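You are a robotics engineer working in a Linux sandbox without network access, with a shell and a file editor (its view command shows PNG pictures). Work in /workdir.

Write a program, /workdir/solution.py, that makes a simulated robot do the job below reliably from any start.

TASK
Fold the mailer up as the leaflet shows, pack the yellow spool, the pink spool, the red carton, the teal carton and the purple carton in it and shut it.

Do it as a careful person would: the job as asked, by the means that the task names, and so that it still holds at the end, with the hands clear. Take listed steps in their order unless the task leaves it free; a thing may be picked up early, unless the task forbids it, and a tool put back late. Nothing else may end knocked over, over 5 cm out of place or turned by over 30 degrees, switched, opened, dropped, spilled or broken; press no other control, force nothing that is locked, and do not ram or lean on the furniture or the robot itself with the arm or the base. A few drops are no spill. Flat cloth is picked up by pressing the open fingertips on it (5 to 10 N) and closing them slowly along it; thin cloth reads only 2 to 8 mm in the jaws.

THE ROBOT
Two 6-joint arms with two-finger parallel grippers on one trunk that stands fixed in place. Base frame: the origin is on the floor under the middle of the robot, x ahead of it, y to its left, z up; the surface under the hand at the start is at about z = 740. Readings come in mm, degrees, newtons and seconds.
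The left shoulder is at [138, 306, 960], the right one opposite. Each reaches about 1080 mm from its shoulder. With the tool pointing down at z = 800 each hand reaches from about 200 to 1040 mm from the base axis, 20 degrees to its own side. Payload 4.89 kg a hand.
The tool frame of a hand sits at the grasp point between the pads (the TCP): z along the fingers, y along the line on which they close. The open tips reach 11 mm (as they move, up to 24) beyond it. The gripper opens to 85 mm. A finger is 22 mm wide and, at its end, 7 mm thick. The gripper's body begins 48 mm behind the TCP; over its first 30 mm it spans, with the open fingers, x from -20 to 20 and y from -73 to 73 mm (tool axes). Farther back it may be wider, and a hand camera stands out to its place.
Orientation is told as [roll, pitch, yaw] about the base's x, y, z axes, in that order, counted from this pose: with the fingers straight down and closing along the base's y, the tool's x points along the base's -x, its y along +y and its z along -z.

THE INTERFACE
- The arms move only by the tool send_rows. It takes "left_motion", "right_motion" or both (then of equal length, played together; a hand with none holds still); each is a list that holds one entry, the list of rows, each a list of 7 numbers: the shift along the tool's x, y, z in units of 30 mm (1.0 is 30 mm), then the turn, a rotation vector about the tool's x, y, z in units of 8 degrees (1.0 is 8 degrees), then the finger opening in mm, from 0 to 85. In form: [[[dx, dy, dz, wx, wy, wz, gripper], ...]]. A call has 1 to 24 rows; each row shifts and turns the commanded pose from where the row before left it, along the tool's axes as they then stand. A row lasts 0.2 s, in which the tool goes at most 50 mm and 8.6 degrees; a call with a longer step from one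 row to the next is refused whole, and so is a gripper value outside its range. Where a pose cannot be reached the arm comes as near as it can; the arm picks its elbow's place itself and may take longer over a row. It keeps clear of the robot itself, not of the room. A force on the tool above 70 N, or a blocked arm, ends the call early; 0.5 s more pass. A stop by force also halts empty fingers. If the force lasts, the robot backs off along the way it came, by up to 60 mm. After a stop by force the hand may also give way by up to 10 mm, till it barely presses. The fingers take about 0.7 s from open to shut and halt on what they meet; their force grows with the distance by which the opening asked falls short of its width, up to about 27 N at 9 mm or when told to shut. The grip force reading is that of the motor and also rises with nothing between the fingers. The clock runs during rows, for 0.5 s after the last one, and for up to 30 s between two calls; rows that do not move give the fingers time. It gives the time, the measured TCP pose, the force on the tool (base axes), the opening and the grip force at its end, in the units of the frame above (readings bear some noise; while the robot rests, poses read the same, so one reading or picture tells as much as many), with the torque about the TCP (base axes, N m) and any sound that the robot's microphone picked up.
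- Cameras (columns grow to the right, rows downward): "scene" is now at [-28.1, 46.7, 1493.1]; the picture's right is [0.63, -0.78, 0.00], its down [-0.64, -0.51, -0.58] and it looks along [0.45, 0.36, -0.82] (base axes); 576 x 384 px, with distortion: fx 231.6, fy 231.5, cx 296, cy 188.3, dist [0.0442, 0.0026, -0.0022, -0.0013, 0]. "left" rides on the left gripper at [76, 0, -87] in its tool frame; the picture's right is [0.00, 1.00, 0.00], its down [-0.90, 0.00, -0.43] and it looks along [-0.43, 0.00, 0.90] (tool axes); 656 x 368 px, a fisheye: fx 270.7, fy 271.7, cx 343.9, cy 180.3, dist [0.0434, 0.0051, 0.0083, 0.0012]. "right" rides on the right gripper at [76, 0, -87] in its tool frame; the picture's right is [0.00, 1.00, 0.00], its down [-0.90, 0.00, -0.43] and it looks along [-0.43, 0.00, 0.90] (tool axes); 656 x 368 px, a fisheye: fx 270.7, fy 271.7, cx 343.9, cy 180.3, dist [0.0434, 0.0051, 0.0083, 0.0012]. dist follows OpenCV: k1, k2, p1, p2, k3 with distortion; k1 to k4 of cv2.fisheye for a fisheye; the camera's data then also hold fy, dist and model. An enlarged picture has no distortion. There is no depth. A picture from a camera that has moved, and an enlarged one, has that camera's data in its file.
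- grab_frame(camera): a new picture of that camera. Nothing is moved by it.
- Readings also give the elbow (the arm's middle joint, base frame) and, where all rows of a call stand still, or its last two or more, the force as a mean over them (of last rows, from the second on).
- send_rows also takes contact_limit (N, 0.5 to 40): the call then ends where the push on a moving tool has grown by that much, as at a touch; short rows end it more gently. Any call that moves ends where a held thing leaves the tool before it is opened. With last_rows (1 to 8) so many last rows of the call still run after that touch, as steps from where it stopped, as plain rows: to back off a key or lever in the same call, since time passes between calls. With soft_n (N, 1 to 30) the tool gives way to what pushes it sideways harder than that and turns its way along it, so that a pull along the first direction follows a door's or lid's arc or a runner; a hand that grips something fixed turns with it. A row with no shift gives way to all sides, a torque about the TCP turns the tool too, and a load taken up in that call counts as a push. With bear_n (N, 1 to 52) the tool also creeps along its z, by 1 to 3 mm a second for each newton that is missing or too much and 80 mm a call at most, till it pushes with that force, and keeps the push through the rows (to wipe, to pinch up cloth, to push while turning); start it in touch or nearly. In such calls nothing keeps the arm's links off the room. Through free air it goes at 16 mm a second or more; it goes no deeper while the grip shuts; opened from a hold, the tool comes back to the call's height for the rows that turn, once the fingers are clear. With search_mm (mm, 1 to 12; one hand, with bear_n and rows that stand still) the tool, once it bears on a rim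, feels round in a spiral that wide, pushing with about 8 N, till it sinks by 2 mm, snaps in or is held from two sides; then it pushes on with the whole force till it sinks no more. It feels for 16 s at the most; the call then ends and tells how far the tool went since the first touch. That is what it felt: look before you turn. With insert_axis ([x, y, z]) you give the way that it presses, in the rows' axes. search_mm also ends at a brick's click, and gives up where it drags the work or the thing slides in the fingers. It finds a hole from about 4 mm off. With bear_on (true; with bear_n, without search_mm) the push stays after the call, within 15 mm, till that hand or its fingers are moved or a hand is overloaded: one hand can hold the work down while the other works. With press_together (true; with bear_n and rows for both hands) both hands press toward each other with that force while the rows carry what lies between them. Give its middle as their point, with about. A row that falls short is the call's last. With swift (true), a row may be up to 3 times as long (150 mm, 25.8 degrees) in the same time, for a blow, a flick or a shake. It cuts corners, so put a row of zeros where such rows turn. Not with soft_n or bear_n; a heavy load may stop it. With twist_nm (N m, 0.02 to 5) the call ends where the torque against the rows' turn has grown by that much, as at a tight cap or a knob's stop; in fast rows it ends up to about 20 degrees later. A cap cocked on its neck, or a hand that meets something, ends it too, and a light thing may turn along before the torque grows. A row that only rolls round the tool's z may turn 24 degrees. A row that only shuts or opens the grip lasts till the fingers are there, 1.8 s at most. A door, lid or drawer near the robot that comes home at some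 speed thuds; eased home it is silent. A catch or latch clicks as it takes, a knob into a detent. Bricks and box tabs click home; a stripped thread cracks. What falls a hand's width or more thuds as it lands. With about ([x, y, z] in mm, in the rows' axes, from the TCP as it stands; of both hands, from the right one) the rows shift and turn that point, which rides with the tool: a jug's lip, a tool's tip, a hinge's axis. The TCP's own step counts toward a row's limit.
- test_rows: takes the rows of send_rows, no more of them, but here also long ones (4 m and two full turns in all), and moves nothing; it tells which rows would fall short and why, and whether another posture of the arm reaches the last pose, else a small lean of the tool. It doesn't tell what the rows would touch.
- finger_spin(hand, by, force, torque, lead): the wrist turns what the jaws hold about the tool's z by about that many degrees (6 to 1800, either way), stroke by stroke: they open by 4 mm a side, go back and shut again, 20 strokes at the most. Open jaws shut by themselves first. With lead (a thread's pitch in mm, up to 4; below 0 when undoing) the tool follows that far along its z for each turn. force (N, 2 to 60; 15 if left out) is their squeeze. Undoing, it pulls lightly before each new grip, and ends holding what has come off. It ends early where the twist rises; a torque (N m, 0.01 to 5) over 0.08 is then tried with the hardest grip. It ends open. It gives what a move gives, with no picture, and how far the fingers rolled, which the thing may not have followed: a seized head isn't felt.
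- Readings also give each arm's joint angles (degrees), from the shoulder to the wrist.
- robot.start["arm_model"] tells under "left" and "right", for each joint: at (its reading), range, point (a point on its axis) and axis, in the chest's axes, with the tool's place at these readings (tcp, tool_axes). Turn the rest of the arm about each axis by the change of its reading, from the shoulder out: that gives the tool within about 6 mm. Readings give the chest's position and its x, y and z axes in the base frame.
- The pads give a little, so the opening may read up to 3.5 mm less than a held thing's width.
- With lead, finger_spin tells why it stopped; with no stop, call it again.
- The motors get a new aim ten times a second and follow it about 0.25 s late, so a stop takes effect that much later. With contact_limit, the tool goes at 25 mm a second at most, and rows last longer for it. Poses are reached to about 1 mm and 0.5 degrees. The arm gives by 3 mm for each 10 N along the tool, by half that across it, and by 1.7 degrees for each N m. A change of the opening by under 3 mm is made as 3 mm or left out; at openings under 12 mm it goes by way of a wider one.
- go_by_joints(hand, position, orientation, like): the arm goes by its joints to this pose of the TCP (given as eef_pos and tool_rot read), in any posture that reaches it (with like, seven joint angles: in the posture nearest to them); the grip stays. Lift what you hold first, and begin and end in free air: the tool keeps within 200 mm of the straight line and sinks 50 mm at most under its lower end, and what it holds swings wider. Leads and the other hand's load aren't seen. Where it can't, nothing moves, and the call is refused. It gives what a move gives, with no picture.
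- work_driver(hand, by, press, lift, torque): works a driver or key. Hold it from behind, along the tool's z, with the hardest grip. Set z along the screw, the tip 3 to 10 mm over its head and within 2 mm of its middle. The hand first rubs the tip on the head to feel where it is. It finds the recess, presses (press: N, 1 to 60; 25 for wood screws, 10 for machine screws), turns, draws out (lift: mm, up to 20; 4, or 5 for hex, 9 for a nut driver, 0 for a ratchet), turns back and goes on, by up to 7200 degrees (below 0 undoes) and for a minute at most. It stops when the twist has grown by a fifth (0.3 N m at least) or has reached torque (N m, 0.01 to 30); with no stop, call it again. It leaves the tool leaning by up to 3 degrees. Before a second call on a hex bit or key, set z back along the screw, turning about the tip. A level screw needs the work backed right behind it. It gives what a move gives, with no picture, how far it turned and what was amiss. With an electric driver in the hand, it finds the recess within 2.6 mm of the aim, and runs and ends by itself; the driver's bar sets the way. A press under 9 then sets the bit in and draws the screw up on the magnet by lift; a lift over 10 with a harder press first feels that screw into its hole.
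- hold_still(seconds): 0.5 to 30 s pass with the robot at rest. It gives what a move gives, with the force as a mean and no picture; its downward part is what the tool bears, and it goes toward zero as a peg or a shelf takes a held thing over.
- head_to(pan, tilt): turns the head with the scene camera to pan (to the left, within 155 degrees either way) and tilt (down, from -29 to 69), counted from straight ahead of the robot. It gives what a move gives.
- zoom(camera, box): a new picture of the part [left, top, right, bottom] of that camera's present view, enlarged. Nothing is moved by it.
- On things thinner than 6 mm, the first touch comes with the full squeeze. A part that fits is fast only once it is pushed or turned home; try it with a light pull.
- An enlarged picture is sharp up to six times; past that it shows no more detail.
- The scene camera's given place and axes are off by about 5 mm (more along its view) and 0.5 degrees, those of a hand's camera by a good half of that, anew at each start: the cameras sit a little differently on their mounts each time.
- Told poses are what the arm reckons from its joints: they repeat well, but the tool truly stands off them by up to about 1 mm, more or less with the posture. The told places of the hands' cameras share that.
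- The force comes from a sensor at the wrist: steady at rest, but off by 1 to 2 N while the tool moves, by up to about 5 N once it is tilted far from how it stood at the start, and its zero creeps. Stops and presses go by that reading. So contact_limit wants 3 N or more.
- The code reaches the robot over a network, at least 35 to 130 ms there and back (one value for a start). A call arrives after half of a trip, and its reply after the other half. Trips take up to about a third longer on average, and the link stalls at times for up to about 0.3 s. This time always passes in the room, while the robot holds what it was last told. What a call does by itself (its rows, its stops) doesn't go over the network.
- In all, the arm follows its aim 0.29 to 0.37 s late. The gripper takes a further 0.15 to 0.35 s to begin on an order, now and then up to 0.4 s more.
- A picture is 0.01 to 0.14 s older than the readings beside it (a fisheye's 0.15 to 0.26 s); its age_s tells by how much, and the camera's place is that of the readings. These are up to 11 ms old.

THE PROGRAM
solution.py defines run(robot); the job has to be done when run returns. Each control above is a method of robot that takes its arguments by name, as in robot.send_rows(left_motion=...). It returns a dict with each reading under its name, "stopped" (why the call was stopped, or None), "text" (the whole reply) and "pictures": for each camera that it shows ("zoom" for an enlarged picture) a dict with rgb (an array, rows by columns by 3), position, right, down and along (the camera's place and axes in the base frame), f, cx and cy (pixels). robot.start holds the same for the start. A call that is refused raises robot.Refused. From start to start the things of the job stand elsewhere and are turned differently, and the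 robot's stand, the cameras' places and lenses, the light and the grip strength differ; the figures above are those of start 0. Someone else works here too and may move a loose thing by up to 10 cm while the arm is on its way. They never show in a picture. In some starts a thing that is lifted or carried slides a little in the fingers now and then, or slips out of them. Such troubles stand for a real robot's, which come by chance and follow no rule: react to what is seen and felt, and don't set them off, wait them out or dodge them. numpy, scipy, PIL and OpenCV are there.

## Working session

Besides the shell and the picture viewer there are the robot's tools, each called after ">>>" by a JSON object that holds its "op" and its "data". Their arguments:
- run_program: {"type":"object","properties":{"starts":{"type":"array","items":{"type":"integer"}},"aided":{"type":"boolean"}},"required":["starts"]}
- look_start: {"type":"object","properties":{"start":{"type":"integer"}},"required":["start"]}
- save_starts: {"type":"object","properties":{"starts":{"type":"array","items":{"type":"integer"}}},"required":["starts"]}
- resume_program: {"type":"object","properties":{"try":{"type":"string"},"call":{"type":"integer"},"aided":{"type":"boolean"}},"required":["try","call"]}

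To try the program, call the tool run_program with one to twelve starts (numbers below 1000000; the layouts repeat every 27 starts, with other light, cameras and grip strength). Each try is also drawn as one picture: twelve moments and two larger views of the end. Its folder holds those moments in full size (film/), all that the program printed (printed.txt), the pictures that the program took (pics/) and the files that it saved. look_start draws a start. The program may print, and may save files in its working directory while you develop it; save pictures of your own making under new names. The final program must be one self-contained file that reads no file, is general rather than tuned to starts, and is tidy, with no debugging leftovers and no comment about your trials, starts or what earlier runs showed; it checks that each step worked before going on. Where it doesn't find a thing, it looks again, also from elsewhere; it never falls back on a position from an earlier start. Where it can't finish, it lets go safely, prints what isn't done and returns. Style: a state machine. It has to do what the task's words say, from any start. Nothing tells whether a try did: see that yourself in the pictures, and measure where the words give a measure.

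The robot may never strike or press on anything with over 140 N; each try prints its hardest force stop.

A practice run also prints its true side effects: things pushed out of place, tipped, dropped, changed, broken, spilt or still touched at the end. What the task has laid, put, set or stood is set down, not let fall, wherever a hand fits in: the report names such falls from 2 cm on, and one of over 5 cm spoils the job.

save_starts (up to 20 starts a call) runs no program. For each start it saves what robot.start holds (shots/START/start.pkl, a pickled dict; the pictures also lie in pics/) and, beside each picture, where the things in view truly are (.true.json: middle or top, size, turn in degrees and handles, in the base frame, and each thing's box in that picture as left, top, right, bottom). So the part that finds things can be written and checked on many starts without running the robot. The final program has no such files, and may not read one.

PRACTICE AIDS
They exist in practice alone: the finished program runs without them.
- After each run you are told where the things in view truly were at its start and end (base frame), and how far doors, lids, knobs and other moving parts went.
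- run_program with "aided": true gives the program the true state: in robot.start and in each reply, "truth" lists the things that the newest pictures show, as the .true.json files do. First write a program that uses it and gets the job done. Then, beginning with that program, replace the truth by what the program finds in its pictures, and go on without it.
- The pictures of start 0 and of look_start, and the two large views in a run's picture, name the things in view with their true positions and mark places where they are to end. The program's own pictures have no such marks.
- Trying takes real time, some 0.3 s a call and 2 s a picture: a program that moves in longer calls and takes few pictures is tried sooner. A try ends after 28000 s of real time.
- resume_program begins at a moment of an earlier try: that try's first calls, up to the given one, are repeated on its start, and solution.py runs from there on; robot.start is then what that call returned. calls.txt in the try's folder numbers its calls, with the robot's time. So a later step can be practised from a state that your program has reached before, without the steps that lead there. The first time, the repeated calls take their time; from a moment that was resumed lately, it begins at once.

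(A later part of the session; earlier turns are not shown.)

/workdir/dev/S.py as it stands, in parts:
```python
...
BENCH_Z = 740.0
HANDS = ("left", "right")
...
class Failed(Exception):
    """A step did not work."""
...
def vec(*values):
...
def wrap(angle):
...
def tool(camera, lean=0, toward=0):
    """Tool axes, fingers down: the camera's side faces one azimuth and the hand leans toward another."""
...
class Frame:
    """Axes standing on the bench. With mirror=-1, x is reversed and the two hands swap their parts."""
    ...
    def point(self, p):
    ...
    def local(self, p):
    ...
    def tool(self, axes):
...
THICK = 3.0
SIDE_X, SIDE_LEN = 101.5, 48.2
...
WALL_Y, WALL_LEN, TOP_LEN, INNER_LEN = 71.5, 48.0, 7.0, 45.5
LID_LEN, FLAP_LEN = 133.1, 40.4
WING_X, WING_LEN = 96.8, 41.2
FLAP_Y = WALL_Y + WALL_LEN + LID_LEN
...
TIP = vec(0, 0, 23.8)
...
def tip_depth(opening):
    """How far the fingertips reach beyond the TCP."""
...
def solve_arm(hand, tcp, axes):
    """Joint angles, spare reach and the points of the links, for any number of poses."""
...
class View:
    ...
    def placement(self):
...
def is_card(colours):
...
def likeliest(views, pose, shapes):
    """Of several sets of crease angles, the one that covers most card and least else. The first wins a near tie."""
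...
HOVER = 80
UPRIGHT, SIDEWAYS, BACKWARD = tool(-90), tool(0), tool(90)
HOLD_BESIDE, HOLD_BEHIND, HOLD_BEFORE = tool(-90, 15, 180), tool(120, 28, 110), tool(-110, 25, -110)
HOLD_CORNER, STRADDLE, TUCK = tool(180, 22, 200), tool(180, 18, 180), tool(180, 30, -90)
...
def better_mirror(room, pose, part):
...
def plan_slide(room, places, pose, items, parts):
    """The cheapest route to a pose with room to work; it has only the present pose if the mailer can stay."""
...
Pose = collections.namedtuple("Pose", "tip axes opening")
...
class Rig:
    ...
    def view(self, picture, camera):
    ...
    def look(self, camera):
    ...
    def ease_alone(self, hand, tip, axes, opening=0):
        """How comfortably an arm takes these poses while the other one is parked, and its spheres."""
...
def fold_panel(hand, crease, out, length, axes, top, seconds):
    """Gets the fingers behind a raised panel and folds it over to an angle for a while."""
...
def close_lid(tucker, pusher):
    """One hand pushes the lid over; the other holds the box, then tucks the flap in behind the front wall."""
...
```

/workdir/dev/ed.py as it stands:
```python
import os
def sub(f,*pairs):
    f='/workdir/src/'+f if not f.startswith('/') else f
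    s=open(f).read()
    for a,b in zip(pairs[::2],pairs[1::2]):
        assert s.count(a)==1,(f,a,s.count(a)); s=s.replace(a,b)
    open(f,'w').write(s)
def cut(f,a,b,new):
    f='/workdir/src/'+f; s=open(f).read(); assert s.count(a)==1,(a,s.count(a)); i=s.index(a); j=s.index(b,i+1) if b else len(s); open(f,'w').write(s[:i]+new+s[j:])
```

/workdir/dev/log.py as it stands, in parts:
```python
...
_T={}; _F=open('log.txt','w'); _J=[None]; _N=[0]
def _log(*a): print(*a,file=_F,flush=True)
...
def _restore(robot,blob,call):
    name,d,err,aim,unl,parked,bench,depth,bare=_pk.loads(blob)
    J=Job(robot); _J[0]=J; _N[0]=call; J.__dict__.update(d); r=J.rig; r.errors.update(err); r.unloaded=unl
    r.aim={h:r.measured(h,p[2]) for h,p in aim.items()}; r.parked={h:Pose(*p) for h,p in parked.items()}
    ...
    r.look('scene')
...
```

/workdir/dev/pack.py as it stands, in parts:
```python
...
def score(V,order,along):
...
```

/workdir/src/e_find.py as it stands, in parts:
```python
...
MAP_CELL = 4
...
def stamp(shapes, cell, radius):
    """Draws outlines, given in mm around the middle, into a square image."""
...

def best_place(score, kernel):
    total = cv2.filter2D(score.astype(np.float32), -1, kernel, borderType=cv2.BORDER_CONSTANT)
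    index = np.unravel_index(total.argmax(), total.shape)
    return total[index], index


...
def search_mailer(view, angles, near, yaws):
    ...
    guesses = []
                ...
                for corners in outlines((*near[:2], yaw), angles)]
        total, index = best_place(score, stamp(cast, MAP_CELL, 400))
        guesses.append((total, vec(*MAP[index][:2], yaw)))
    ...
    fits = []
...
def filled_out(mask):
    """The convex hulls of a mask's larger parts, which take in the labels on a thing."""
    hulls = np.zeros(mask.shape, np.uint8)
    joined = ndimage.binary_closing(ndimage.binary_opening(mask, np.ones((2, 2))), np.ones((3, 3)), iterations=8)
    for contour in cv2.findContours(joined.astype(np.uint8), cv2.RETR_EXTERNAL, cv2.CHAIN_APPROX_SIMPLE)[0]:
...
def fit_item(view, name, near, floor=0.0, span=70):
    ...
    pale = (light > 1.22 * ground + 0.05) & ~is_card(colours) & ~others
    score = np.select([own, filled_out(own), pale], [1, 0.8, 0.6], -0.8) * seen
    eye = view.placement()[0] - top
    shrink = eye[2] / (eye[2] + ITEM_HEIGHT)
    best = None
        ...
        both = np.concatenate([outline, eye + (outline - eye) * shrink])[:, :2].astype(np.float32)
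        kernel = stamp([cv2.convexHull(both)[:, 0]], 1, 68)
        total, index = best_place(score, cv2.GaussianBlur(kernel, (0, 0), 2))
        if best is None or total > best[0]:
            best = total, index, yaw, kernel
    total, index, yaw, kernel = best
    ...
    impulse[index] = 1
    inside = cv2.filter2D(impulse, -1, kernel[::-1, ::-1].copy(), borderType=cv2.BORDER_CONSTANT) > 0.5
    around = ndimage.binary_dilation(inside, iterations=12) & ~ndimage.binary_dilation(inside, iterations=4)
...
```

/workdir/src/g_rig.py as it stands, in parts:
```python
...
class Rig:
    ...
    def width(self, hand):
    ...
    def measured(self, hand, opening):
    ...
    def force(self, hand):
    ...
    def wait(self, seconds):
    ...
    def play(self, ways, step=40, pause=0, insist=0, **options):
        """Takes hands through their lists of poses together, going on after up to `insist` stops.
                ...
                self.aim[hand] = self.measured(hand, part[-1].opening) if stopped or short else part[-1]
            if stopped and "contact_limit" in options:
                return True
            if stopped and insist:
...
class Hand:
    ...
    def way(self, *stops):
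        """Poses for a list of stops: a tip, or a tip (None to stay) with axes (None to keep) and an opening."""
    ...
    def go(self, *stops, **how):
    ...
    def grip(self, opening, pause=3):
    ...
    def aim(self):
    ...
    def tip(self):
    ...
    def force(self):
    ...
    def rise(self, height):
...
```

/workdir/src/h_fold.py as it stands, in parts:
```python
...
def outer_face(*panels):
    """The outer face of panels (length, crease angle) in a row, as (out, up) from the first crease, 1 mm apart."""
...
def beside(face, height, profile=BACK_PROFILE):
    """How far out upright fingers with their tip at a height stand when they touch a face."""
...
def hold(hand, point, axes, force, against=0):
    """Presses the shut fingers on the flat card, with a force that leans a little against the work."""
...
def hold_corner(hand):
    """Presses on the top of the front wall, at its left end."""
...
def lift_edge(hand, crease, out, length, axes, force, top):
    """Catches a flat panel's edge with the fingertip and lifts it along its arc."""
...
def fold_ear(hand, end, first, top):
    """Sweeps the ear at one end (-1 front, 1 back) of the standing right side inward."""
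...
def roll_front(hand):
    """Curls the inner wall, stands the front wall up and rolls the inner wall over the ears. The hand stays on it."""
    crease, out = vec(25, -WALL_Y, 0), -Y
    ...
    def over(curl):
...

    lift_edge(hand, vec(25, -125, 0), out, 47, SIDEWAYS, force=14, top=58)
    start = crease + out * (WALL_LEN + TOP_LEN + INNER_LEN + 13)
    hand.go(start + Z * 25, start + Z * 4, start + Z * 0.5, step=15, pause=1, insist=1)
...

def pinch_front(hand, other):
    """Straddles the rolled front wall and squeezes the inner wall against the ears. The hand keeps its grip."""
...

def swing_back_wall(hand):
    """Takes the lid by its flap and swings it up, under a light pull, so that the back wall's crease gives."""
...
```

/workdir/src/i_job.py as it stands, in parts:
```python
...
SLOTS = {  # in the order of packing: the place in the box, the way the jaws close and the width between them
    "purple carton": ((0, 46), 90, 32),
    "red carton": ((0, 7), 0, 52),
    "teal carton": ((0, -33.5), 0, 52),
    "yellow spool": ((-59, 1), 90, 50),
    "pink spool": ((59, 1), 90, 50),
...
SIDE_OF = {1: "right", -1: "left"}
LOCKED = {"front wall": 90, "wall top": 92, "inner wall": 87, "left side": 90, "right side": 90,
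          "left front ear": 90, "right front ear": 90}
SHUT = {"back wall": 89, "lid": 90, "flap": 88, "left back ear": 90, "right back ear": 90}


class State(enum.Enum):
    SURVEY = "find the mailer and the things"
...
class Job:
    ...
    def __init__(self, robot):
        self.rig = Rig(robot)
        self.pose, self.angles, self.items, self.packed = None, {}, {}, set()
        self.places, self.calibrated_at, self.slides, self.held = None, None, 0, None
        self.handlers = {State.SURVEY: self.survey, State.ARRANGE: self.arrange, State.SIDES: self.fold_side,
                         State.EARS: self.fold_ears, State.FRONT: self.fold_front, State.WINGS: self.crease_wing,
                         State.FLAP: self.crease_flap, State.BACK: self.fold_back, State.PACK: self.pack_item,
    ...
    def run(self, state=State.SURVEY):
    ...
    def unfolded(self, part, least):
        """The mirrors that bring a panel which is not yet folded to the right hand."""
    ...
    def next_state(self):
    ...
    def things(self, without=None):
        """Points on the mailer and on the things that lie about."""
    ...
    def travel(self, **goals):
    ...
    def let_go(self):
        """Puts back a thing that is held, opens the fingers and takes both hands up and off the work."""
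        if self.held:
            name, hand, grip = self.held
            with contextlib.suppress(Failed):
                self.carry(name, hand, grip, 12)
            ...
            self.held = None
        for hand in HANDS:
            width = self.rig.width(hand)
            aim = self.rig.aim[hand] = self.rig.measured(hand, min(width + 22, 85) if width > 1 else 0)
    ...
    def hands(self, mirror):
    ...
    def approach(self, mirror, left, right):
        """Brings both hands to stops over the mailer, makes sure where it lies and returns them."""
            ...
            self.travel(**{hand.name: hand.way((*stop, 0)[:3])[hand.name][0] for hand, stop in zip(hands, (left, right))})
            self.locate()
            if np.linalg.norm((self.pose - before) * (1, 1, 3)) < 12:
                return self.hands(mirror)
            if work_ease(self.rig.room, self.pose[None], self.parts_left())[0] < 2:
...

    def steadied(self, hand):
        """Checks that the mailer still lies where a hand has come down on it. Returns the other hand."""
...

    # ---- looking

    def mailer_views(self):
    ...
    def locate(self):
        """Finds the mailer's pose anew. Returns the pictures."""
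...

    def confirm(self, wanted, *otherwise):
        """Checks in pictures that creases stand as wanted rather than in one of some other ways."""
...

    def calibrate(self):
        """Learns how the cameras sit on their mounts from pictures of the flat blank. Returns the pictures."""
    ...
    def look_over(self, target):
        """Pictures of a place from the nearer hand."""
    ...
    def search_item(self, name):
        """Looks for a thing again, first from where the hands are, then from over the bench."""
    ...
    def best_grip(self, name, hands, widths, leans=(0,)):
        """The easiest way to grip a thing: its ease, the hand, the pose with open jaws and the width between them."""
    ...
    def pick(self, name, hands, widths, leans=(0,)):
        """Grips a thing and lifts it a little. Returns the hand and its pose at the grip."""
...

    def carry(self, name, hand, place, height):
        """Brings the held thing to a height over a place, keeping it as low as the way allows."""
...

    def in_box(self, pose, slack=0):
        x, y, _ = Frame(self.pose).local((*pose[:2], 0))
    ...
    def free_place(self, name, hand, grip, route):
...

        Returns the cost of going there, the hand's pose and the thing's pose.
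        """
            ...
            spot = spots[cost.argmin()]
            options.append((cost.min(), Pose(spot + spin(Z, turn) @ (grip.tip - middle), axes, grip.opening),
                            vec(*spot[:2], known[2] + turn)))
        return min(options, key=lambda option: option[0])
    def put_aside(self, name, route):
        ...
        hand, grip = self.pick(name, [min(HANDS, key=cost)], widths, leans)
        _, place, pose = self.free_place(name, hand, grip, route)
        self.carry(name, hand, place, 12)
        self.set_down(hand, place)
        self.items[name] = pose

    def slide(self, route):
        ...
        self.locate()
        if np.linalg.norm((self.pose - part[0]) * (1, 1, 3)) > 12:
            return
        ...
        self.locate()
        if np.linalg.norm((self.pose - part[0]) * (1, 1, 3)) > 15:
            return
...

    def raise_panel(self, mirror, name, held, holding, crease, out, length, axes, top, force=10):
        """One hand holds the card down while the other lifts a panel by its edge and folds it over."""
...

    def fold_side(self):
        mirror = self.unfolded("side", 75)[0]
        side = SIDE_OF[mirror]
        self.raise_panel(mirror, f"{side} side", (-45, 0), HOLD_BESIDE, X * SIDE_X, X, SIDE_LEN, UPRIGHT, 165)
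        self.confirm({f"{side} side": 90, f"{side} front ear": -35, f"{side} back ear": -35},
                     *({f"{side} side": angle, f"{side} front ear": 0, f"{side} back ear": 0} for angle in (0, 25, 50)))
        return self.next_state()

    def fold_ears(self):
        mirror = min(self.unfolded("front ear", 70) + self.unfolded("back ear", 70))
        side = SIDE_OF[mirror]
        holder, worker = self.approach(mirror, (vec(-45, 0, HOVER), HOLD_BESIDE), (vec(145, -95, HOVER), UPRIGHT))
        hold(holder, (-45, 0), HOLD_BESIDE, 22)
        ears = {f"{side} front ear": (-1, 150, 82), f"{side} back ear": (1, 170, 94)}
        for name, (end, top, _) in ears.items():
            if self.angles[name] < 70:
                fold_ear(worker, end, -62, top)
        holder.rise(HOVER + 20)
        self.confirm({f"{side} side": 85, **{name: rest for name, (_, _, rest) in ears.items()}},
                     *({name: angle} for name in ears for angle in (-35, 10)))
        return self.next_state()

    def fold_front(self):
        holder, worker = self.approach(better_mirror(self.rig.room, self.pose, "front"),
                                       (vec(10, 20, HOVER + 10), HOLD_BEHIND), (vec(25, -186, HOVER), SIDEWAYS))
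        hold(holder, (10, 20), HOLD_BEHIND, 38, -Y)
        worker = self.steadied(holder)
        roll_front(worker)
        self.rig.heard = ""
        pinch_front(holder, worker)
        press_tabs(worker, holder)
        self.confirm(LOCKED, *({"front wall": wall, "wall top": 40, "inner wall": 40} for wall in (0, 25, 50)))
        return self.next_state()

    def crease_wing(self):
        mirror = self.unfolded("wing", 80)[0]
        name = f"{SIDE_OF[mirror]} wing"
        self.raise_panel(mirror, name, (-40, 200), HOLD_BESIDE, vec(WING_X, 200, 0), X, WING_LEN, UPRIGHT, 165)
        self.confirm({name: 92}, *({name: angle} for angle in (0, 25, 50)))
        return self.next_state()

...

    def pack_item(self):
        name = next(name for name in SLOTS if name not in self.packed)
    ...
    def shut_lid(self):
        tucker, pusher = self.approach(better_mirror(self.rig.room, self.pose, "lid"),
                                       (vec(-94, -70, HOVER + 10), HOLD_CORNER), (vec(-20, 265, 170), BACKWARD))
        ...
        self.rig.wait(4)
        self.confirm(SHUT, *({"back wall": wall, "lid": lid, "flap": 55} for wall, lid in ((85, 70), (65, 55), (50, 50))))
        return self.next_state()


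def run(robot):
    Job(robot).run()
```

View /workdir/dev/m.png

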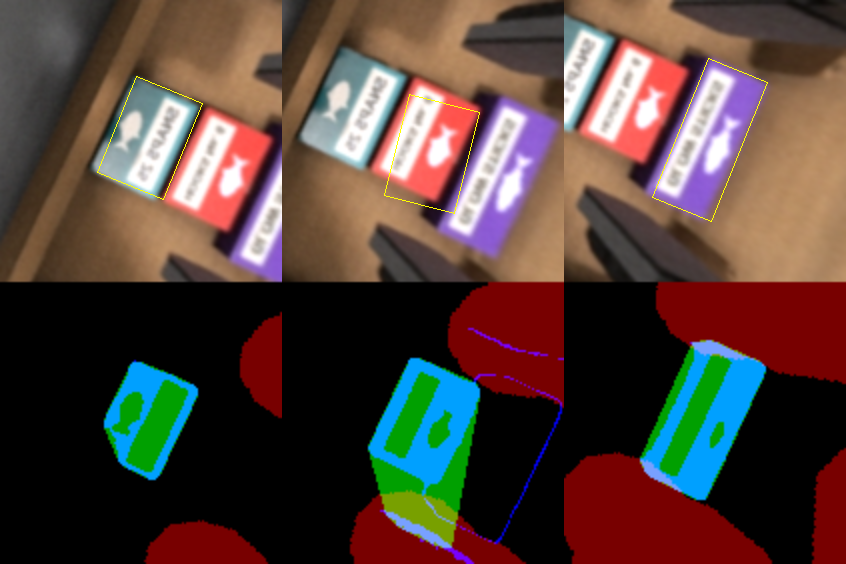

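```bash
cd /workdir/dev && cat > p1.py <<'EOF'
from ed import *
sub('e_find.py',
'''ndimage.binary_opening(mask, np.ones((2, 2))), np.ones((3, 3)), iterations=8)''','''ndimage.binary_opening(mask, np.ones((3, 3))), np.ones((3, 3)), iterations=8)''',
'''def best_place(score, kernel):
    total = cv2.filter2D(score.astype(np.float32), -1, kernel, borderType=cv2.BORDER_CONSTANT)
''','''def correlate(image, kernel):
    return cv2.filter2D(image.astype(np.float32), -1, kernel, borderType=cv2.BORDER_CONSTANT)


def best_place(total):
''',
'best_place(score, stamp(cast, MAP_CELL, 400))','best_place(correlate(score, stamp(cast, MAP_CELL, 400)))',
'filled_out(own), pale]','filled_out(own & seen), pale]',
'''    eye = view.placement()[0] - top
''','''    side_score = np.where(others | is_card(colours), np.maximum(score, 0), score)
    eye = view.placement()[0] - top
''',
'''        kernel = stamp([cv2.convexHull(both)[:, 0]], 1, 68)
        total, index = best_place(score, cv2.GaussianBlur(kernel, (0, 0), 2))
''','''        kernel = stamp([cv2.convexHull(both)[:, 0]], 1, 68)
        whole, face = (cv2.GaussianBlur(shape, (0, 0), 2) for shape in (kernel, stamp([outline], 1, 68)))
        total, index = best_place(correlate(score, face) + correlate(side_score, whole - face))
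''',
'''cv2.filter2D(impulse, -1, kernel[::-1, ::-1].copy(), borderType=cv2.BORDER_CONSTANT) > 0.5''','''correlate(impulse, kernel[::-1, ::-1].copy()) > 0.5''')
EOF
python3 p1.py; ./cat; sed -i 's/o\[3\]>25/o[3]>45/' t11.py; time python3 t11.py | cut -c1-150
```

```text
124_left yellow spool [2. 0.] 0.0 0.78 | 124_left yellow spool [2. 0.] 0.0 0.89 | 0
126_left yellow spool [3. 0.] 0.0 0.38 | 126_left yellow spool [3. 0.] 0.0 0.88 | 0
052_right teal carton [1. 1.] 108.0 0.36 | 052_right teal carton [1. 2.] 108.0 0.81 | 0
414_left teal carton [18.  1.] 20.0 0.13 | 414_left teal carton [ 3. -2.] 116.0 0.64 | 3
414_left red carton [ 1. -1.] 120.0 0.39 | 414_left red carton [3. 0.] 116.0 0.79 | 3
414_left purple carton [ 0. -2.] 116.0 0.3 | 414_left purple carton [ 1. -1.] 116.0 0.63 | 3
380_left purple carton [1. 1.] 116.0 0.45 | 380_left purple carton [1. 1.] 116.0 0.76 | 3
397_left red carton [ 2. -1.] 116.0 0.6 | 397_left red carton [ 2. -1.] 116.0 0.88 | 3
375_left purple carton [-2.  0.] 124.0 0.1 | 375_left purple carton [-1. -2.] 124.0 0.22 | 65
392_left red carton [-3. -3.] 112.0 0.2 | 392_left red carton [-6. -3.] 112.0 0.49 | 64
409_left teal carton [4. 2.] 28.0 0.16 | 409_left teal carton [ 0. -4.] 116.0 0.46 | 63
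found 297 false max [0.7, 0.71, 0.75, 0.76] median err 6.324555320336759
found 301 false max [0.71, 0.74, 0.76, 0.78] median err 6.082762530298219
real	5m56.826s
user	5m54.411s
sys	0m4.314s
```

```bash
cd /workdir; for s in 8 12 23; do grep -E "roll_front:1226|pinch_front:123[69]|press_tabs:125[14]" runs/052_start$s/log.txt | sed -E 's/ (lbe|rbe|lfe|rfe)=[0-9]+//g; s/  */ /g; s/\[ /[/g; s/ \]/]/g' | awk '{a[NR]=$0} END {for(i=1;i<=NR;i++) if (a[i]!~/1251/ || a[i+2]!~/1251/) print a[i]}' | cut -c1-170; echo; done
```

```text
 268 437.6 roll_front:1226 r[24.5 -40.4 57.4] F[0.9 -3.5 16.7] w0.0 | fw=92 iw=49 ls=81 rs=82 wt=41 
 271 445.8 pinch_front:1236 l[-60.3 -60.7 18.6] F[-0.2 -0.4 2.1] w27.0 | fw=88 iw=95 ls=87 rs=87 wt=60 stopped in row 8 (left hand): the held thing left the tool; the com
 272 447.0 pinch_front:1236 l[-60.4 -60.7 17.] F[-1.2 0.2 4.7] w26.2 | fw=89 iw=96 ls=87 rs=87 wt=59 
 275 451.8 pinch_front:1239 l[-60. -68.2 15.8] F[-0.6 -0.4 1.1] w9.1 | fw=91 iw=121 ls=88 rs=88 wt=58 
 282 462.0 press_tabs:1251 l[-60.1 -68. 15.3] F[-1.1 0.3 6.6] w9.1 r[24.2 -61.7 53.9] F[2.7 -4. 41.6] w0.0 | fw=90 iw=116 ls=88 rs=88 wt=64 
 283 463.4 press_tabs:1251 l[-60.1 -67.8 14.9] F[-1.6 0.6 5.6] w9.1 r[24.3 -61.6 53.4] F[5.5 -3.8 46.5] w0.0 | fw=90 iw=112 ls=88 rs=88 wt=68 
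 284 465.7 press_tabs:1254 l[-60.1 -67.8 15.1] F[-0.6 -0.5 1.1] w13.3 | fw=90 iw=87 ls=90 rs=90 wt=94 heard: click, click click, click

 215 386.3 roll_front:1226 r[24.7 -39.6 57.4] F[-0.7 -2.8 17.6] w0.0 | fw=93 iw=47 ls=81 rs=81 wt=41 
 218 394.7 pinch_front:1236 l[-60.5 -60.1 24.3] F[-0.1 0.8 1.7] w26.8 | fw=89 iw=100 ls=86 rs=86 wt=49 stopped in row 7 (left hand): the held thing left the tool; the com
 219 396.3 pinch_front:1236 l[-60.3 -61. 16.8] F[-2.7 -0.1 5.2] w26.8 | fw=89 iw=106 ls=87 rs=87 wt=49 
 222 401.3 pinch_front:1239 l[-59.9 -68.4 16.] F[-0.9 1.3 0.9] w9.2 | fw=91 iw=121 ls=88 rs=88 wt=58 
 227 408.8 press_tabs:1251 l[-59.9 -68. 14.7] F[-1.5 2. 4.4] w9.2 r[24.8 -61.9 53.4] F[-0.4 -0.9 28.2] w0.0 | fw=90 iw=111 ls=88 rs=88 wt=69 
 228 410.4 press_tabs:1251 l[-59.8 -68.1 13.7] F[-0.1 3.9 2.] w9.6 r[25. -61.3 52.1] F[-0.7 -2.1 32.4] w0.0 | fw=90 iw=101 ls=89 rs=89 wt=80 heard: click, click click, cl
 229 412.3 press_tabs:1254 l[-60.1 -68.2 13.] F[-1.2 1.2 0.6] w12.3 | fw=90 iw=95 ls=89 rs=89 wt=84 

 253 452.7 roll_front:1226 r[24.6 -40.4 57.7] F[-2.1 -5.3 19.5] w0.0 | fw=92 iw=59 ls=81 rs=80 wt=31 
 256 460.7 pinch_front:1236 l[-59.4 -59.4 32.] F[-1.3 2.7 31.3] w35.3 | fw=89 iw=108 ls=85 rs=85 wt=39 
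 259 465.1 pinch_front:1239 l[-61.8 -68.1 16.2] F[1.2 0.2 2.8] w9.2 | fw=91 iw=122 ls=88 rs=88 wt=57 
 264 472.6 press_tabs:1251 l[-61.3 -67.5 14.6] F[2. 0.8 4.3] w9.2 r[25.2 -61.2 53.4] F[-3.9 1.9 27.6] w0.0 | fw=90 iw=108 ls=88 rs=88 wt=72 
 265 474.2 press_tabs:1251 l[-61.5 -67.5 14.1] F[3.7 1.3 2.8] w9.6 r[25.1 -60.7 52.3] F[-5.2 -0.5 33.2] w0.0 | fw=90 iw=100 ls=89 rs=89 wt=80 heard: click, click click, c
 266 476.0 press_tabs:1254 l[-61.1 -67.8 13.1] F[0.9 0.7 0.6] w12.5 | fw=90 iw=93 ls=89 rs=89 wt=88 
```

```bash
cd /workdir/dev && cat > p1.py <<'EOF'
from ed import *
cut('h_fold.py','def pinch_front(','def swing_back_wall(','''def stand_front(hand):
    """Pushes a front wall that is already rolled upright again. The hand stays on its top."""
    def behind(wall, height):
        face = outer_face((WALL_LEN, wall), (TOP_LEN, 30))
        return vec(25, -WALL_Y - beside(face, height), height)

    hand.go((vec(25, -140, 18), SIDEWAYS))
    hand.go(*(behind(wall, 0.45 * wall) for wall in range(40, 91, 10)), (vec(25, -78, 44), tool(0, 14, 0)),
            step=10, pause=1)
    hand.go(vec(25, -77, 51), vec(25, -73, 52), vec(25, -67.5, 51), step=3, pause=1, insist=1)
    if hand.force()[2] < 3:
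        raise Failed("the front wall is not under the finger")


def pinch_front(hand, other):
    """Straddles the rolled front wall and squeezes the inner wall against the ears. The hand keeps its grip."""
    def closed():
        for _ in range(2):
            if hand.rig.width(hand.name) > 11:
                hand.rig.wait(1.5)
        return hand.rig.width(hand.name) <= 11

    hand.go(vec(5, 25, 30), (vec(-50, 30, 100), tool(150, 25, 140)), (vec(-65, -30, 100), STRADDLE, 40),
            vec(-60, -61, 75), pause=2)
    hand.go(vec(-60, -61, 42), step=6, pause=1, insist=2)
    hand.go((vec(-60, -59, 28), None, 32), (vec(-60, -61, 18), None, 26), step=4, pause=1, insist=2)
    other.go(other.aim() + Z * 25, vec(25, -66, 70), insist=2)
    hand.go(vec(-60, -62, 11), (vec(-60, -67, 11), None, 14), step=5, pause=2, insist=2)
    hand.go((vec(-60, -68, 11), None, 3), pause=4, insist=2)
    if not closed():
        other.go((vec(25, -64, 70), None, 36), pause=2, insist=2)
        other.go(vec(25, -64, 11), (vec(25, -67, 11), None, 20), step=12, pause=1, insist=2)
        other.go((vec(25, -68, 11), None, 3), pause=5, insist=2)
        closed()
        other.grip(36)
        other.go(vec(25, -66, 70), (None, None, 0), pause=4, insist=2)


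def press_tabs(hand, pincher):
    """Presses on the wall's top, beside the pinching hand, till the tabs click into their slots."""
    rig, pinch = hand.rig, pincher.tip()
    ridge = vec(25, pinch[1] + 0.5, 0)
    hand.go(ridge + Z * 59)
    for height in range(51, 32, -3):
        rig.play({**hand.way(ridge + Z * height), **pincher.way(pinch - Z * 3)}, step=2, pause=2, insist=2)
        if hand.force()[2] > (22 if "click" in rig.heard else 45):
            break
    pincher.grip(13)
    if "click" not in rig.heard:
        hand.go(hand.tip() - Z * 3, step=4, insist=2)
        pincher.grip(3, pause=8)
        hand.go(hand.tip() - Z * 10, step=3, pause=3, insist=2)
    pincher.grip(40)
    pincher.rise(HOVER + 10)
    hand.rise(HOVER)
    if "click" not in rig.heard:
        raise Failed("the tabs do not click home")


''')
sub('g_rig.py','''            if stopped and "contact_limit" in options:
''','''            for hand in set(HANDS) - set(parts):
                if stopped and np.linalg.norm(self.force(hand)) < 4:
                    self.aim[hand] = self.measured(hand, self.aim[hand].opening)
            if stopped and "contact_limit" in options:
''')
sub('i_job.py',
'''SHUT = {''','''ROLLED = [{"front wall": wall, "wall top": top, "inner wall": inner}
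          for wall, top, inner in ((0, 5, 12), (25, 15, 30), (50, 25, 65), (50, 45, 70))]
SHUT = {''',
'''        self.places, self.calibrated_at, self.slides, self.held = None, None, 0, None
''','''        self.places, self.calibrated_at, self.slides, self.held = None, None, 0, None
        self.outcomes = []
''',
'''        self.locate()
        route = plan_slide(''','''        self.reconsider()
        route = plan_slide(''')
cut('i_job.py','    def confirm(self','    def calibrate(self','''    def expect(self, *outcomes):
        """Names the ways in which the creases may stand after the next piece of work, the wanted one first."""
        self.outcomes = [{**self.angles, **outcome} for outcome in outcomes]

    def reconsider(self):
        """Finds the mailer's pose, and which of the expected shapes it has."""
        if self.outcomes:
            views = self.mailer_views()
            self.angles = likeliest(views, self.pose, self.outcomes)
        views = self.locate()
        if self.outcomes:
            self.angles, self.outcomes = likeliest(views, self.pose, self.outcomes), []

    def confirm(self):
        """Checks in pictures that the creases stand as wanted."""
        wanted = self.outcomes[0]
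        self.reconsider()
        if self.angles is not wanted:
            raise Failed("the card has sprung back")

''')
cut('i_job.py','    def fold_side(self','    def pack_item(self','''    def fold_side(self):
        mirror = self.unfolded("side", 75)[0]
        side, front, back = (f"{SIDE_OF[mirror]} {part}" for part in ("side", "front ear", "back ear"))
        self.expect({side: 90, front: -35, back: -35}, *({side: angle, front: 0, back: 0} for angle in (0, 25, 50)))
        self.raise_panel(mirror, side, (-45, 0), HOLD_BESIDE, X * SIDE_X, X, SIDE_LEN, UPRIGHT, 165)
        self.confirm()
        return self.next_state()

    def fold_ears(self):
        mirror = min(self.unfolded("front ear", 70) + self.unfolded("back ear", 70))
        side, front, back = (f"{SIDE_OF[mirror]} {part}" for part in ("side", "front ear", "back ear"))
        self.expect(*({side: 85, front: a, back: b} for a in (82, 10, -35) for b in (94, 10, -35)))
        holder, worker = self.approach(mirror, (vec(-45, 0, HOVER), HOLD_BESIDE), (vec(145, -95, HOVER), UPRIGHT))
        hold(holder, (-45, 0), HOLD_BESIDE, 22)
        worker = self.steadied(holder)
        for ear, end, top in ((front, -1, 150), (back, 1, 170)):
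            if self.angles[ear] < 70:
                fold_ear(worker, end, -62, top)
        holder.rise(HOVER + 20)
        self.confirm()
        return self.next_state()

    def fold_front(self):
        rolled = self.angles.get("front wall", 0) > 35
        self.expect(LOCKED, *ROLLED)
        holder, worker = self.approach(better_mirror(self.rig.room, self.pose, "front"),
                                       (vec(10, 20, HOVER + 10), HOLD_BEHIND), (vec(25, -186, HOVER), SIDEWAYS))
        hold(holder, (10, 20), HOLD_BEHIND, 38, -Y)
        worker = self.steadied(holder)
        if not self.angles.get("inner wall"):
            lift_edge(worker, vec(25, -125, 0), -Y, 47, SIDEWAYS, force=14, top=58)
        stand_front(worker) if rolled else roll_front(worker)
        self.rig.heard = ""
        pinch_front(holder, worker)
        press_tabs(worker, holder)
        self.confirm()
        return self.next_state()

    def crease_wing(self):
        mirror = self.unfolded("wing", 80)[0]
        wing = f"{SIDE_OF[mirror]} wing"
        self.expect(*({wing: angle} for angle in (92, 0, 25, 50)))
        self.raise_panel(mirror, wing, (-40, 200), HOLD_BESIDE, vec(WING_X, 200, 0), X, WING_LEN, UPRIGHT, 165)
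        self.confirm()
        return self.next_state()

    def crease_flap(self):
        self.expect(*({"flap": angle} for angle in (48, 0, 18)))
        self.raise_panel(better_mirror(self.rig.room, self.pose, "flap"), "flap", (0, 160), HOLD_BEFORE,
                         Y * FLAP_Y, Y, FLAP_LEN, SIDEWAYS, 88, force=12)
        self.confirm()
        return self.next_state()

    def fold_back(self):
        self.expect(*({"back wall": wall, "lid": lid} for wall, lid in ((39, 2), (0, 0), (12, 2), (0, 35))))
        holder, worker = self.approach(better_mirror(self.rig.room, self.pose, "back"),
                                       (vec(-94, -70, HOVER + 10), HOLD_CORNER), (vec(40, FLAP_Y, HOVER), SIDEWAYS, 72))
        hold_corner(holder)
        swing_back_wall(worker)
        holder.rise(HOVER + 20)
        self.confirm()
        return self.next_state()

''')
sub('h_fold.py','''    lift_edge(hand, vec(25, -125, 0), out, 47, SIDEWAYS, force=14, top=58)
''','',
'''"""Curls the inner wall, stands the front wall up and rolls the inner wall over the ears. The hand stays on it."""''',
'''"""Gets under the curled inner wall, stands the front wall up and rolls it over. The hand stays on the roll."""''')
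sub('i_job.py','''        if not self.angles.get("inner wall"):
''','''        if self.angles.get("front wall", 0) < 10:
''','''        stand_front(worker) if rolled else roll_front(worker)
''','''        if rolled:
            stand_front(worker)
        else:
            roll_front(worker)
''',
'''        tucker, pusher = self.approach(''','''        self.expect(SHUT, {}, *({"back wall": wall, "lid": lid, "flap": 55} for wall, lid in ((85, 70), (65, 55), (50, 35))))
        tucker, pusher = self.approach(''',
'''        self.confirm(SHUT, *({"back wall": wall, "lid": lid, "flap": 55} for wall, lid in ((85, 70), (65, 55), (50, 50))))
''','''        self.confirm()
''')
EOF
python3 p1.py && ./build dev/log.py
```

```text
1988 solution.py
17:55:16
```

```bash
cd /workdir/dev && cat > p1.py <<'EOF'
from ed import *
cut('i_job.py','    def steadied(self','    # ---- looking','''    def take_hold(self, mirror, spot, axes, force, against, ready):
        """The left hand holds the card down at a spot while the right one gets ready. Returns both."""
        holder, _ = self.approach(mirror, (vec(*spot, HOVER), axes), ready)
        hold(holder, spot, axes, force, against)
        before = self.pose
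        self.locate()
        if moved(self.pose, before) > 8:
            raise Failed("the mailer has been moved")
        return self.hands(mirror)

''')
sub('i_job.py','''class State(enum''','''def moved(pose, before):
    return np.linalg.norm((pose - before) * (1, 1, 3))


class State(enum''',
'''            if np.linalg.norm((self.pose - before) * (1, 1, 3)) < 12:
                return self.hands(mirror)''','''            if moved(self.pose, before) < 12:
                return self.hands(mirror)''',
'''np.linalg.norm((self.pose - part[0]) * (1, 1, 3)) > 12''','''moved(self.pose, part[0]) > 12''',
'''np.linalg.norm((self.pose - part[0]) * (1, 1, 3)) > 15''','''moved(self.pose, part[0]) > 15''')
cut('i_job.py','    def raise_panel(self','    def fold_back(self','''    def raise_panel(self, mirror, name, outcomes, holding, crease, out, length, top):
        """One hand holds the card down while the other lifts a panel by its edge and folds it over."""
        axes = UPRIGHT if out[0] else SIDEWAYS
        holder, worker = self.take_hold(mirror, *holding, 35, out, (crease + out * (length + 15) + Z * HOVER, axes))
        self.expect(*outcomes)
        if self.angles.get(name, 0) < 15:
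            lift_edge(worker, crease, out, length, axes, force=10 if out[0] else 12, top=42)
        fold_panel(worker, crease, out, length, axes, top, seconds=4 if top > 90 else 1)
        holder.rise(HOVER + 20)
        self.confirm()
        return self.next_state()

    def fold_side(self):
        mirror = self.unfolded("side", 75)[0]
        side, front, back = (f"{SIDE_OF[mirror]} {part}" for part in ("side", "front ear", "back ear"))
        outcomes = [{side: angle, front: ear, back: ear} for angle, ear in ((90, -35), (0, 0), (25, 0), (50, 0))]
        return self.raise_panel(mirror, side, outcomes, ((-45, 0), HOLD_BESIDE), X * SIDE_X, X, SIDE_LEN, 165)

    def fold_ears(self):
        mirror = min(self.unfolded("front ear", 70) + self.unfolded("back ear", 70))
        side, front, back = (f"{SIDE_OF[mirror]} {part}" for part in ("side", "front ear", "back ear"))
        holder, worker = self.take_hold(mirror, (-45, 0), HOLD_BESIDE, 22, 0, (vec(145, -95, HOVER), UPRIGHT))
        self.expect(*({side: 85, front: a, back: b} for a in (82, 10, -35) for b in (94, 10, -35)))
        for ear, end, top in ((front, -1, 150), (back, 1, 170)):
            if self.angles[ear] < 70:
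                fold_ear(worker, end, -62, top)
        holder.rise(HOVER + 20)
        self.confirm()
        return self.next_state()

    def fold_front(self):
        holder, worker = self.take_hold(better_mirror(self.rig.room, self.pose, "front"), (10, 20), HOLD_BEHIND, 38, -Y,
                                        (vec(25, -186, HOVER), SIDEWAYS))
        self.expect(LOCKED, *ROLLED)
        wall = self.angles.get("front wall", 0)
        if wall < 10:
            lift_edge(worker, vec(25, -125, 0), -Y, 47, SIDEWAYS, force=14, top=58)
        if wall < 35:
            roll_front(worker)
        else:
            stand_front(worker)
        self.rig.heard = ""
        pinch_front(holder, worker)
        press_tabs(worker, holder)
        self.confirm()
        return self.next_state()

    def crease_wing(self):
        mirror = self.unfolded("wing", 80)[0]
        wing = f"{SIDE_OF[mirror]} wing"
        return self.raise_panel(mirror, wing, [{wing: angle} for angle in (92, 0, 25, 50)], ((-40, 200), HOLD_BESIDE),
                                vec(WING_X, 200, 0), X, WING_LEN, 165)

    def crease_flap(self):
        mirror = better_mirror(self.rig.room, self.pose, "flap")
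        return self.raise_panel(mirror, "flap", [{"flap": angle} for angle in (48, 0, 18)], ((0, 160), HOLD_BEFORE),
                                Y * FLAP_Y, Y, FLAP_LEN, 88)

''')
cut('i_job.py','    def fold_back(self','def run(robot)','''    def fold_back(self):
        holder, worker = self.approach(better_mirror(self.rig.room, self.pose, "back"),
                                       (vec(-94, -70, HOVER + 10), HOLD_CORNER), (vec(40, FLAP_Y, HOVER), SIDEWAYS, 72))
        hold_corner(holder)
        self.expect(*({"back wall": wall, "lid": lid} for wall, lid in ((39, 2), (0, 0), (12, 2), (0, 35))))
        swing_back_wall(worker)
        holder.rise(HOVER + 20)
        self.confirm()
        return self.next_state()

    def pack_item(self):
        name = next(name for name in SLOTS if name not in self.packed)
        (x, y), closing, width = SLOTS[name]
        if "carton" in name and self.packed:
            y += np.clip(self.packed[list(self.packed)[-1]][1], -4, 0)
        if self.best_grip(name, HANDS, [width])[0] < 0:
            self.put_aside(name, self.pose[None])
        hand, _ = self.pick(name, HANDS, [width])

        def place(camera):
            frame = Frame(self.pose)
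            return Pose(frame.point((x, y, THICK + 2 + tip_depth(width) - TIP[2])), frame.tool(tool(camera)), width)

        def merit(camera):
            tip, axes, _ = place(camera)
            wrists = [solve_arm(hand, *pose[:2])[0][5] for pose in (place(camera), self.rig.aim[hand])]
            return (min(self.rig.ease_alone(hand, tip + Z * 30, axes, width)[0], 15)
                    - abs(wrists[0] - wrists[1]) / 60 - 5 * (wrap(camera) == 90))

        camera = max((closing - 90, closing + 90), key=merit)
        for _ in range(3):
            before = self.pose
            self.carry(name, hand, place(camera), 56)
            self.locate()
            if moved(self.pose, before) < 12:
                break
        self.set_down(name, hand, place(camera), self.pose[2])
        self.items[name], score = fit_item(self.rig.look(hand), name, self.items[name], THICK)
        error = Frame(self.pose).local((*self.items[name][:2], 0))[:2] - SLOTS[name][0]
        self.tries[name] += 1
        if score < 0.35 or (abs(error - (0, y - SLOTS[name][0][1])) > vec(5, 3) + 2 * self.tries[name]).any():
            raise Failed(f"the {name} is not in its place")
        self.packed[name] = error
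        if len(self.packed) == len(SLOTS):
            self.check_contents()
        return self.next_state()

    def check_contents(self):
        """Looks into the box from above; whatever is not there has to be packed anew."""
        views = self.look_over(Frame(self.pose).origin) + self.locate()
        for name in SLOTS:
            fits = [fit_item(view, name, self.items[name], THICK) for view in views]
            if not any(score > 0.3 and self.in_box(pose) for pose, score in fits):
                del self.packed[name]
                raise Failed(f"the {name} is not in the box")

    def shut_lid(self):
        tucker, pusher = self.approach(better_mirror(self.rig.room, self.pose, "lid"),
                                       (vec(-94, -70, HOVER + 10), HOLD_CORNER), (vec(-20, 265, 170), BACKWARD))
        self.expect(SHUT, {}, *({"back wall": wall, "lid": lid, "flap": 55} for wall, lid in ((85, 70), (65, 55), (50, 35))))
        close_lid(tucker, pusher)
        self.rig.wait(4)
        self.confirm()
        return self.next_state()


''')
cut('i_job.py','    def carry(self','    def in_box(self','''    def holding(self):
        _, hand, grip = self.held
        return self.rig.width(hand) > grip.opening - 4.2

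    def carry(self, name, hand, place, height):
        """Brings the held thing to a height over a place, keeping it as low as the way allows."""
        goal = Pose(place.tip + Z * height, place.axes, self.rig.aim[hand].opening)
        self.rig.travel({hand: goal}, self.things(without=name), loaded=True)
        if not self.holding():
            raise Failed(f"the {name} has slipped out")

    def set_down(self, name, hand, place, yaw):
        """Lowers the held thing till it stands, opens and rises."""
        squeeze = self.rig.aim[hand].opening
        self.rig.play({hand: [Pose(vec(*place.tip[:2], self.rig.aim[hand].tip[2]), place.axes, squeeze)]}, step=15)
        self.rig.play({hand: [Pose(place.tip - Z * 0.5, place.axes, squeeze)]}, step=5, contact_limit=6)
        if not self.holding():
            raise Failed(f"the {name} has slipped out")
        if self.rig.aim[hand].tip[2] > place.tip[2] + 12:
            raise Failed(f"something is in the way of the {name}")
        there = self.rig.aim[hand]._replace(opening=squeeze + 12)
        self.rig.play({hand: [there]}, pause=4, insist=1)
        self.held, self.items[name] = None, vec(*(place.tip - place.axes[:, 2] * 4)[:2], yaw)
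        self.rig.play({hand: [there._replace(tip=vec(*there.tip[:2], BENCH_Z + HOVER + 5))]}, step=25, pause=2)

    def put_back(self):
        """Returns a thing that is still held to where it lay, or notes where it was lost."""
        name, hand, grip = self.held
        with contextlib.suppress(Failed):
            if self.holding():
                self.carry(name, hand, grip, 12)
                self.set_down(name, hand, grip, self.items[name][2])
        if self.held:
            here = self.rig.aim[hand]
            if self.holding():
                with contextlib.suppress(Failed):
                    self.rig.play({hand: [here._replace(tip=vec(*here.tip[:2], grip.tip[2]))]}, step=5, contact_limit=6)
            self.held, self.strays = None, self.strays | {name}
            self.items[name] = vec(*here.tip[:2], self.items[name][2])

''')
cut('i_job.py','''        if self.held:
            name, hand, grip = self.held''','        for hand in HANDS:\n            width','''        if self.held:
            self.put_back()
''')
sub('i_job.py','''        self.set_down(hand, place)
        self.items[name] = pose
''','''        self.set_down(name, hand, place, yaw)
''','_, place, pose = self.free_place','_, place, yaw = self.free_place',
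'''axes, grip.opening),
                            vec(*spot[:2], known[2] + turn)))''','''axes, grip.opening), known[2] + turn))''',
"the hand's pose and the thing's pose.","the hand's pose and the thing's new turn.",
'self.packed = None, {}, {}, set()','self.packed = None, {}, {}, {}',
'        self.outcomes = []\n','        self.outcomes, self.strays, self.tries = [], set(), collections.Counter()\n',
'''        self.reconsider()
        route = plan_slide(''','''        self.reconsider()
        while self.strays:
            self.search_item(self.strays.pop())
        route = plan_slide(''')
sub('/workdir/dev/log.py',"J.__dict__.update(d);","J.__dict__.update(d); J.packed=J.packed if isinstance(J.packed,dict) else {n:np.zeros(2) for n in SLOTS if n in J.packed};",
"_S=[0];","""_fi=fit_item
def fit_item(view,name,near,floor=0.0):
    r=_fi(view,name,near,floor); import sys
    if sys._getframe(1).f_code.co_name!='find_item': _log('   fit',name,view.camera,r[0],round(r[1],2),r[0][:2]-_T[name]['centre'][:2] if name in _T else '')
    return r
_S=[0];""")
EOF
python3 p1.py && ./res 052 12 357
```

```text
2026 solution.py
17:56:18
```

>>> {"op": "resume_program", "data": {"try": "052_start12", "call": 357, "aided": true}}

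```text
start 12: the program ran to its end; ended at 744 s after 82 calls; force stops 0; side effects: none; picture: runs/053_start12/film.png
truly, at the start (base frame, mm): mailer middle [587.0, 353.0, 741.0], turned -54.0 degrees; yellow spool middle [507.0, 595.0, 748.0], turned -47.0 degrees; mailer inside top [588.0, 354.0, 743.0], turned -54.0 degrees; pink spool middle [371.0, 529.0, 748.0], turned -120.0 degrees; red carton middle [579.0, 55.0, 748.0], turned -107.0 degrees; teal carton middle [431.0, 72.0, 748.0], turned 156.0 degrees; purple carton middle [758.0, 126.0, 748.0], turned -62.0 degrees; mailer right front ear middle [582.0, 194.0, 741.0], turned to -0.0 degrees (shut 90.0, open 0.0); mailer inner wall middle [466.0, 265.0, 741.0], turned to -0.0 degrees (shut 90.0, open 0.0); mailer wall top middle [487.0, 281.0, 741.0], turned to -0.0 degrees (shut 90.0, open 0.0); mailer front wall middle [509.0, 297.0, 741.0], turned to -0.0 degrees (shut 90.0, open 0.0); mailer right side middle [661.0, 251.0, 741.0], turned to 0.0 degrees (shut 90.0, open 0.0); mailer left side middle [513.0, 455.0, 741.0], turned to 0.0 degrees (shut 90.0, open 0.0); mailer left back ear middle [590.0, 510.0, 741.0], turned to 0.0 degrees (shut 90.0, open 0.0); mailer left front ear middle [434.0, 397.0, 741.0], turned to -0.0 degrees (shut 90.0, open 0.0); mailer left lid wing middle [672.0, 557.0, 741.0], turned to 0.0 degrees (shut 90.0, open 0.0)
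truly, at the end (base frame, mm): mailer middle [559.0, 97.0, 741.0], turned -64.0 degrees; mailer left lid wing middle [521.0, 185.0, 774.0], turned to 92.2 degrees (shut 90.0, open 0.0); mailer left side middle [515.0, 189.0, 766.0], turned to 89.2 degrees (shut 90.0, open 0.0)
truly, parts that move: mailer right front ear turns from 90 (shut) to 0 (open) degrees: -0 at the start, -57.4 to 146.5 on the way, 89.6 at the end; mailer inner wall turns from 90 (shut) to 0 (open) degrees: -0 at the start, -0 to 121.4 on the way, 90.2 at the end; mailer wall top turns from 90 (shut) to 0 (open) degrees: -0 at the start, -0 to 89 on the way, 89 at the end; mailer front wall turns from 90 (shut) to 0 (open) degrees: -0 at the start, -0 to 92.7 on the way, 89.4 at the end; mailer right side turns from 90 (shut) to 0 (open) degrees: 0 at the start, 0 to 154.4 on the way, 89.2 at the end; mailer left side turns from 90 (shut) to 0 (open) degrees: 0 at the start, 0 to 154.6 on the way, 89.2 at the end; mailer left back ear turns from 90 (shut) to 0 (open) degrees: 0 at the start, -58.1 to 164 on the way, 90.1 at the end; mailer left front ear turns from 90 (shut) to 0 (open) degrees: -0 at the start, -58.2 to 145.3 on the way, 89.6 at the end
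```

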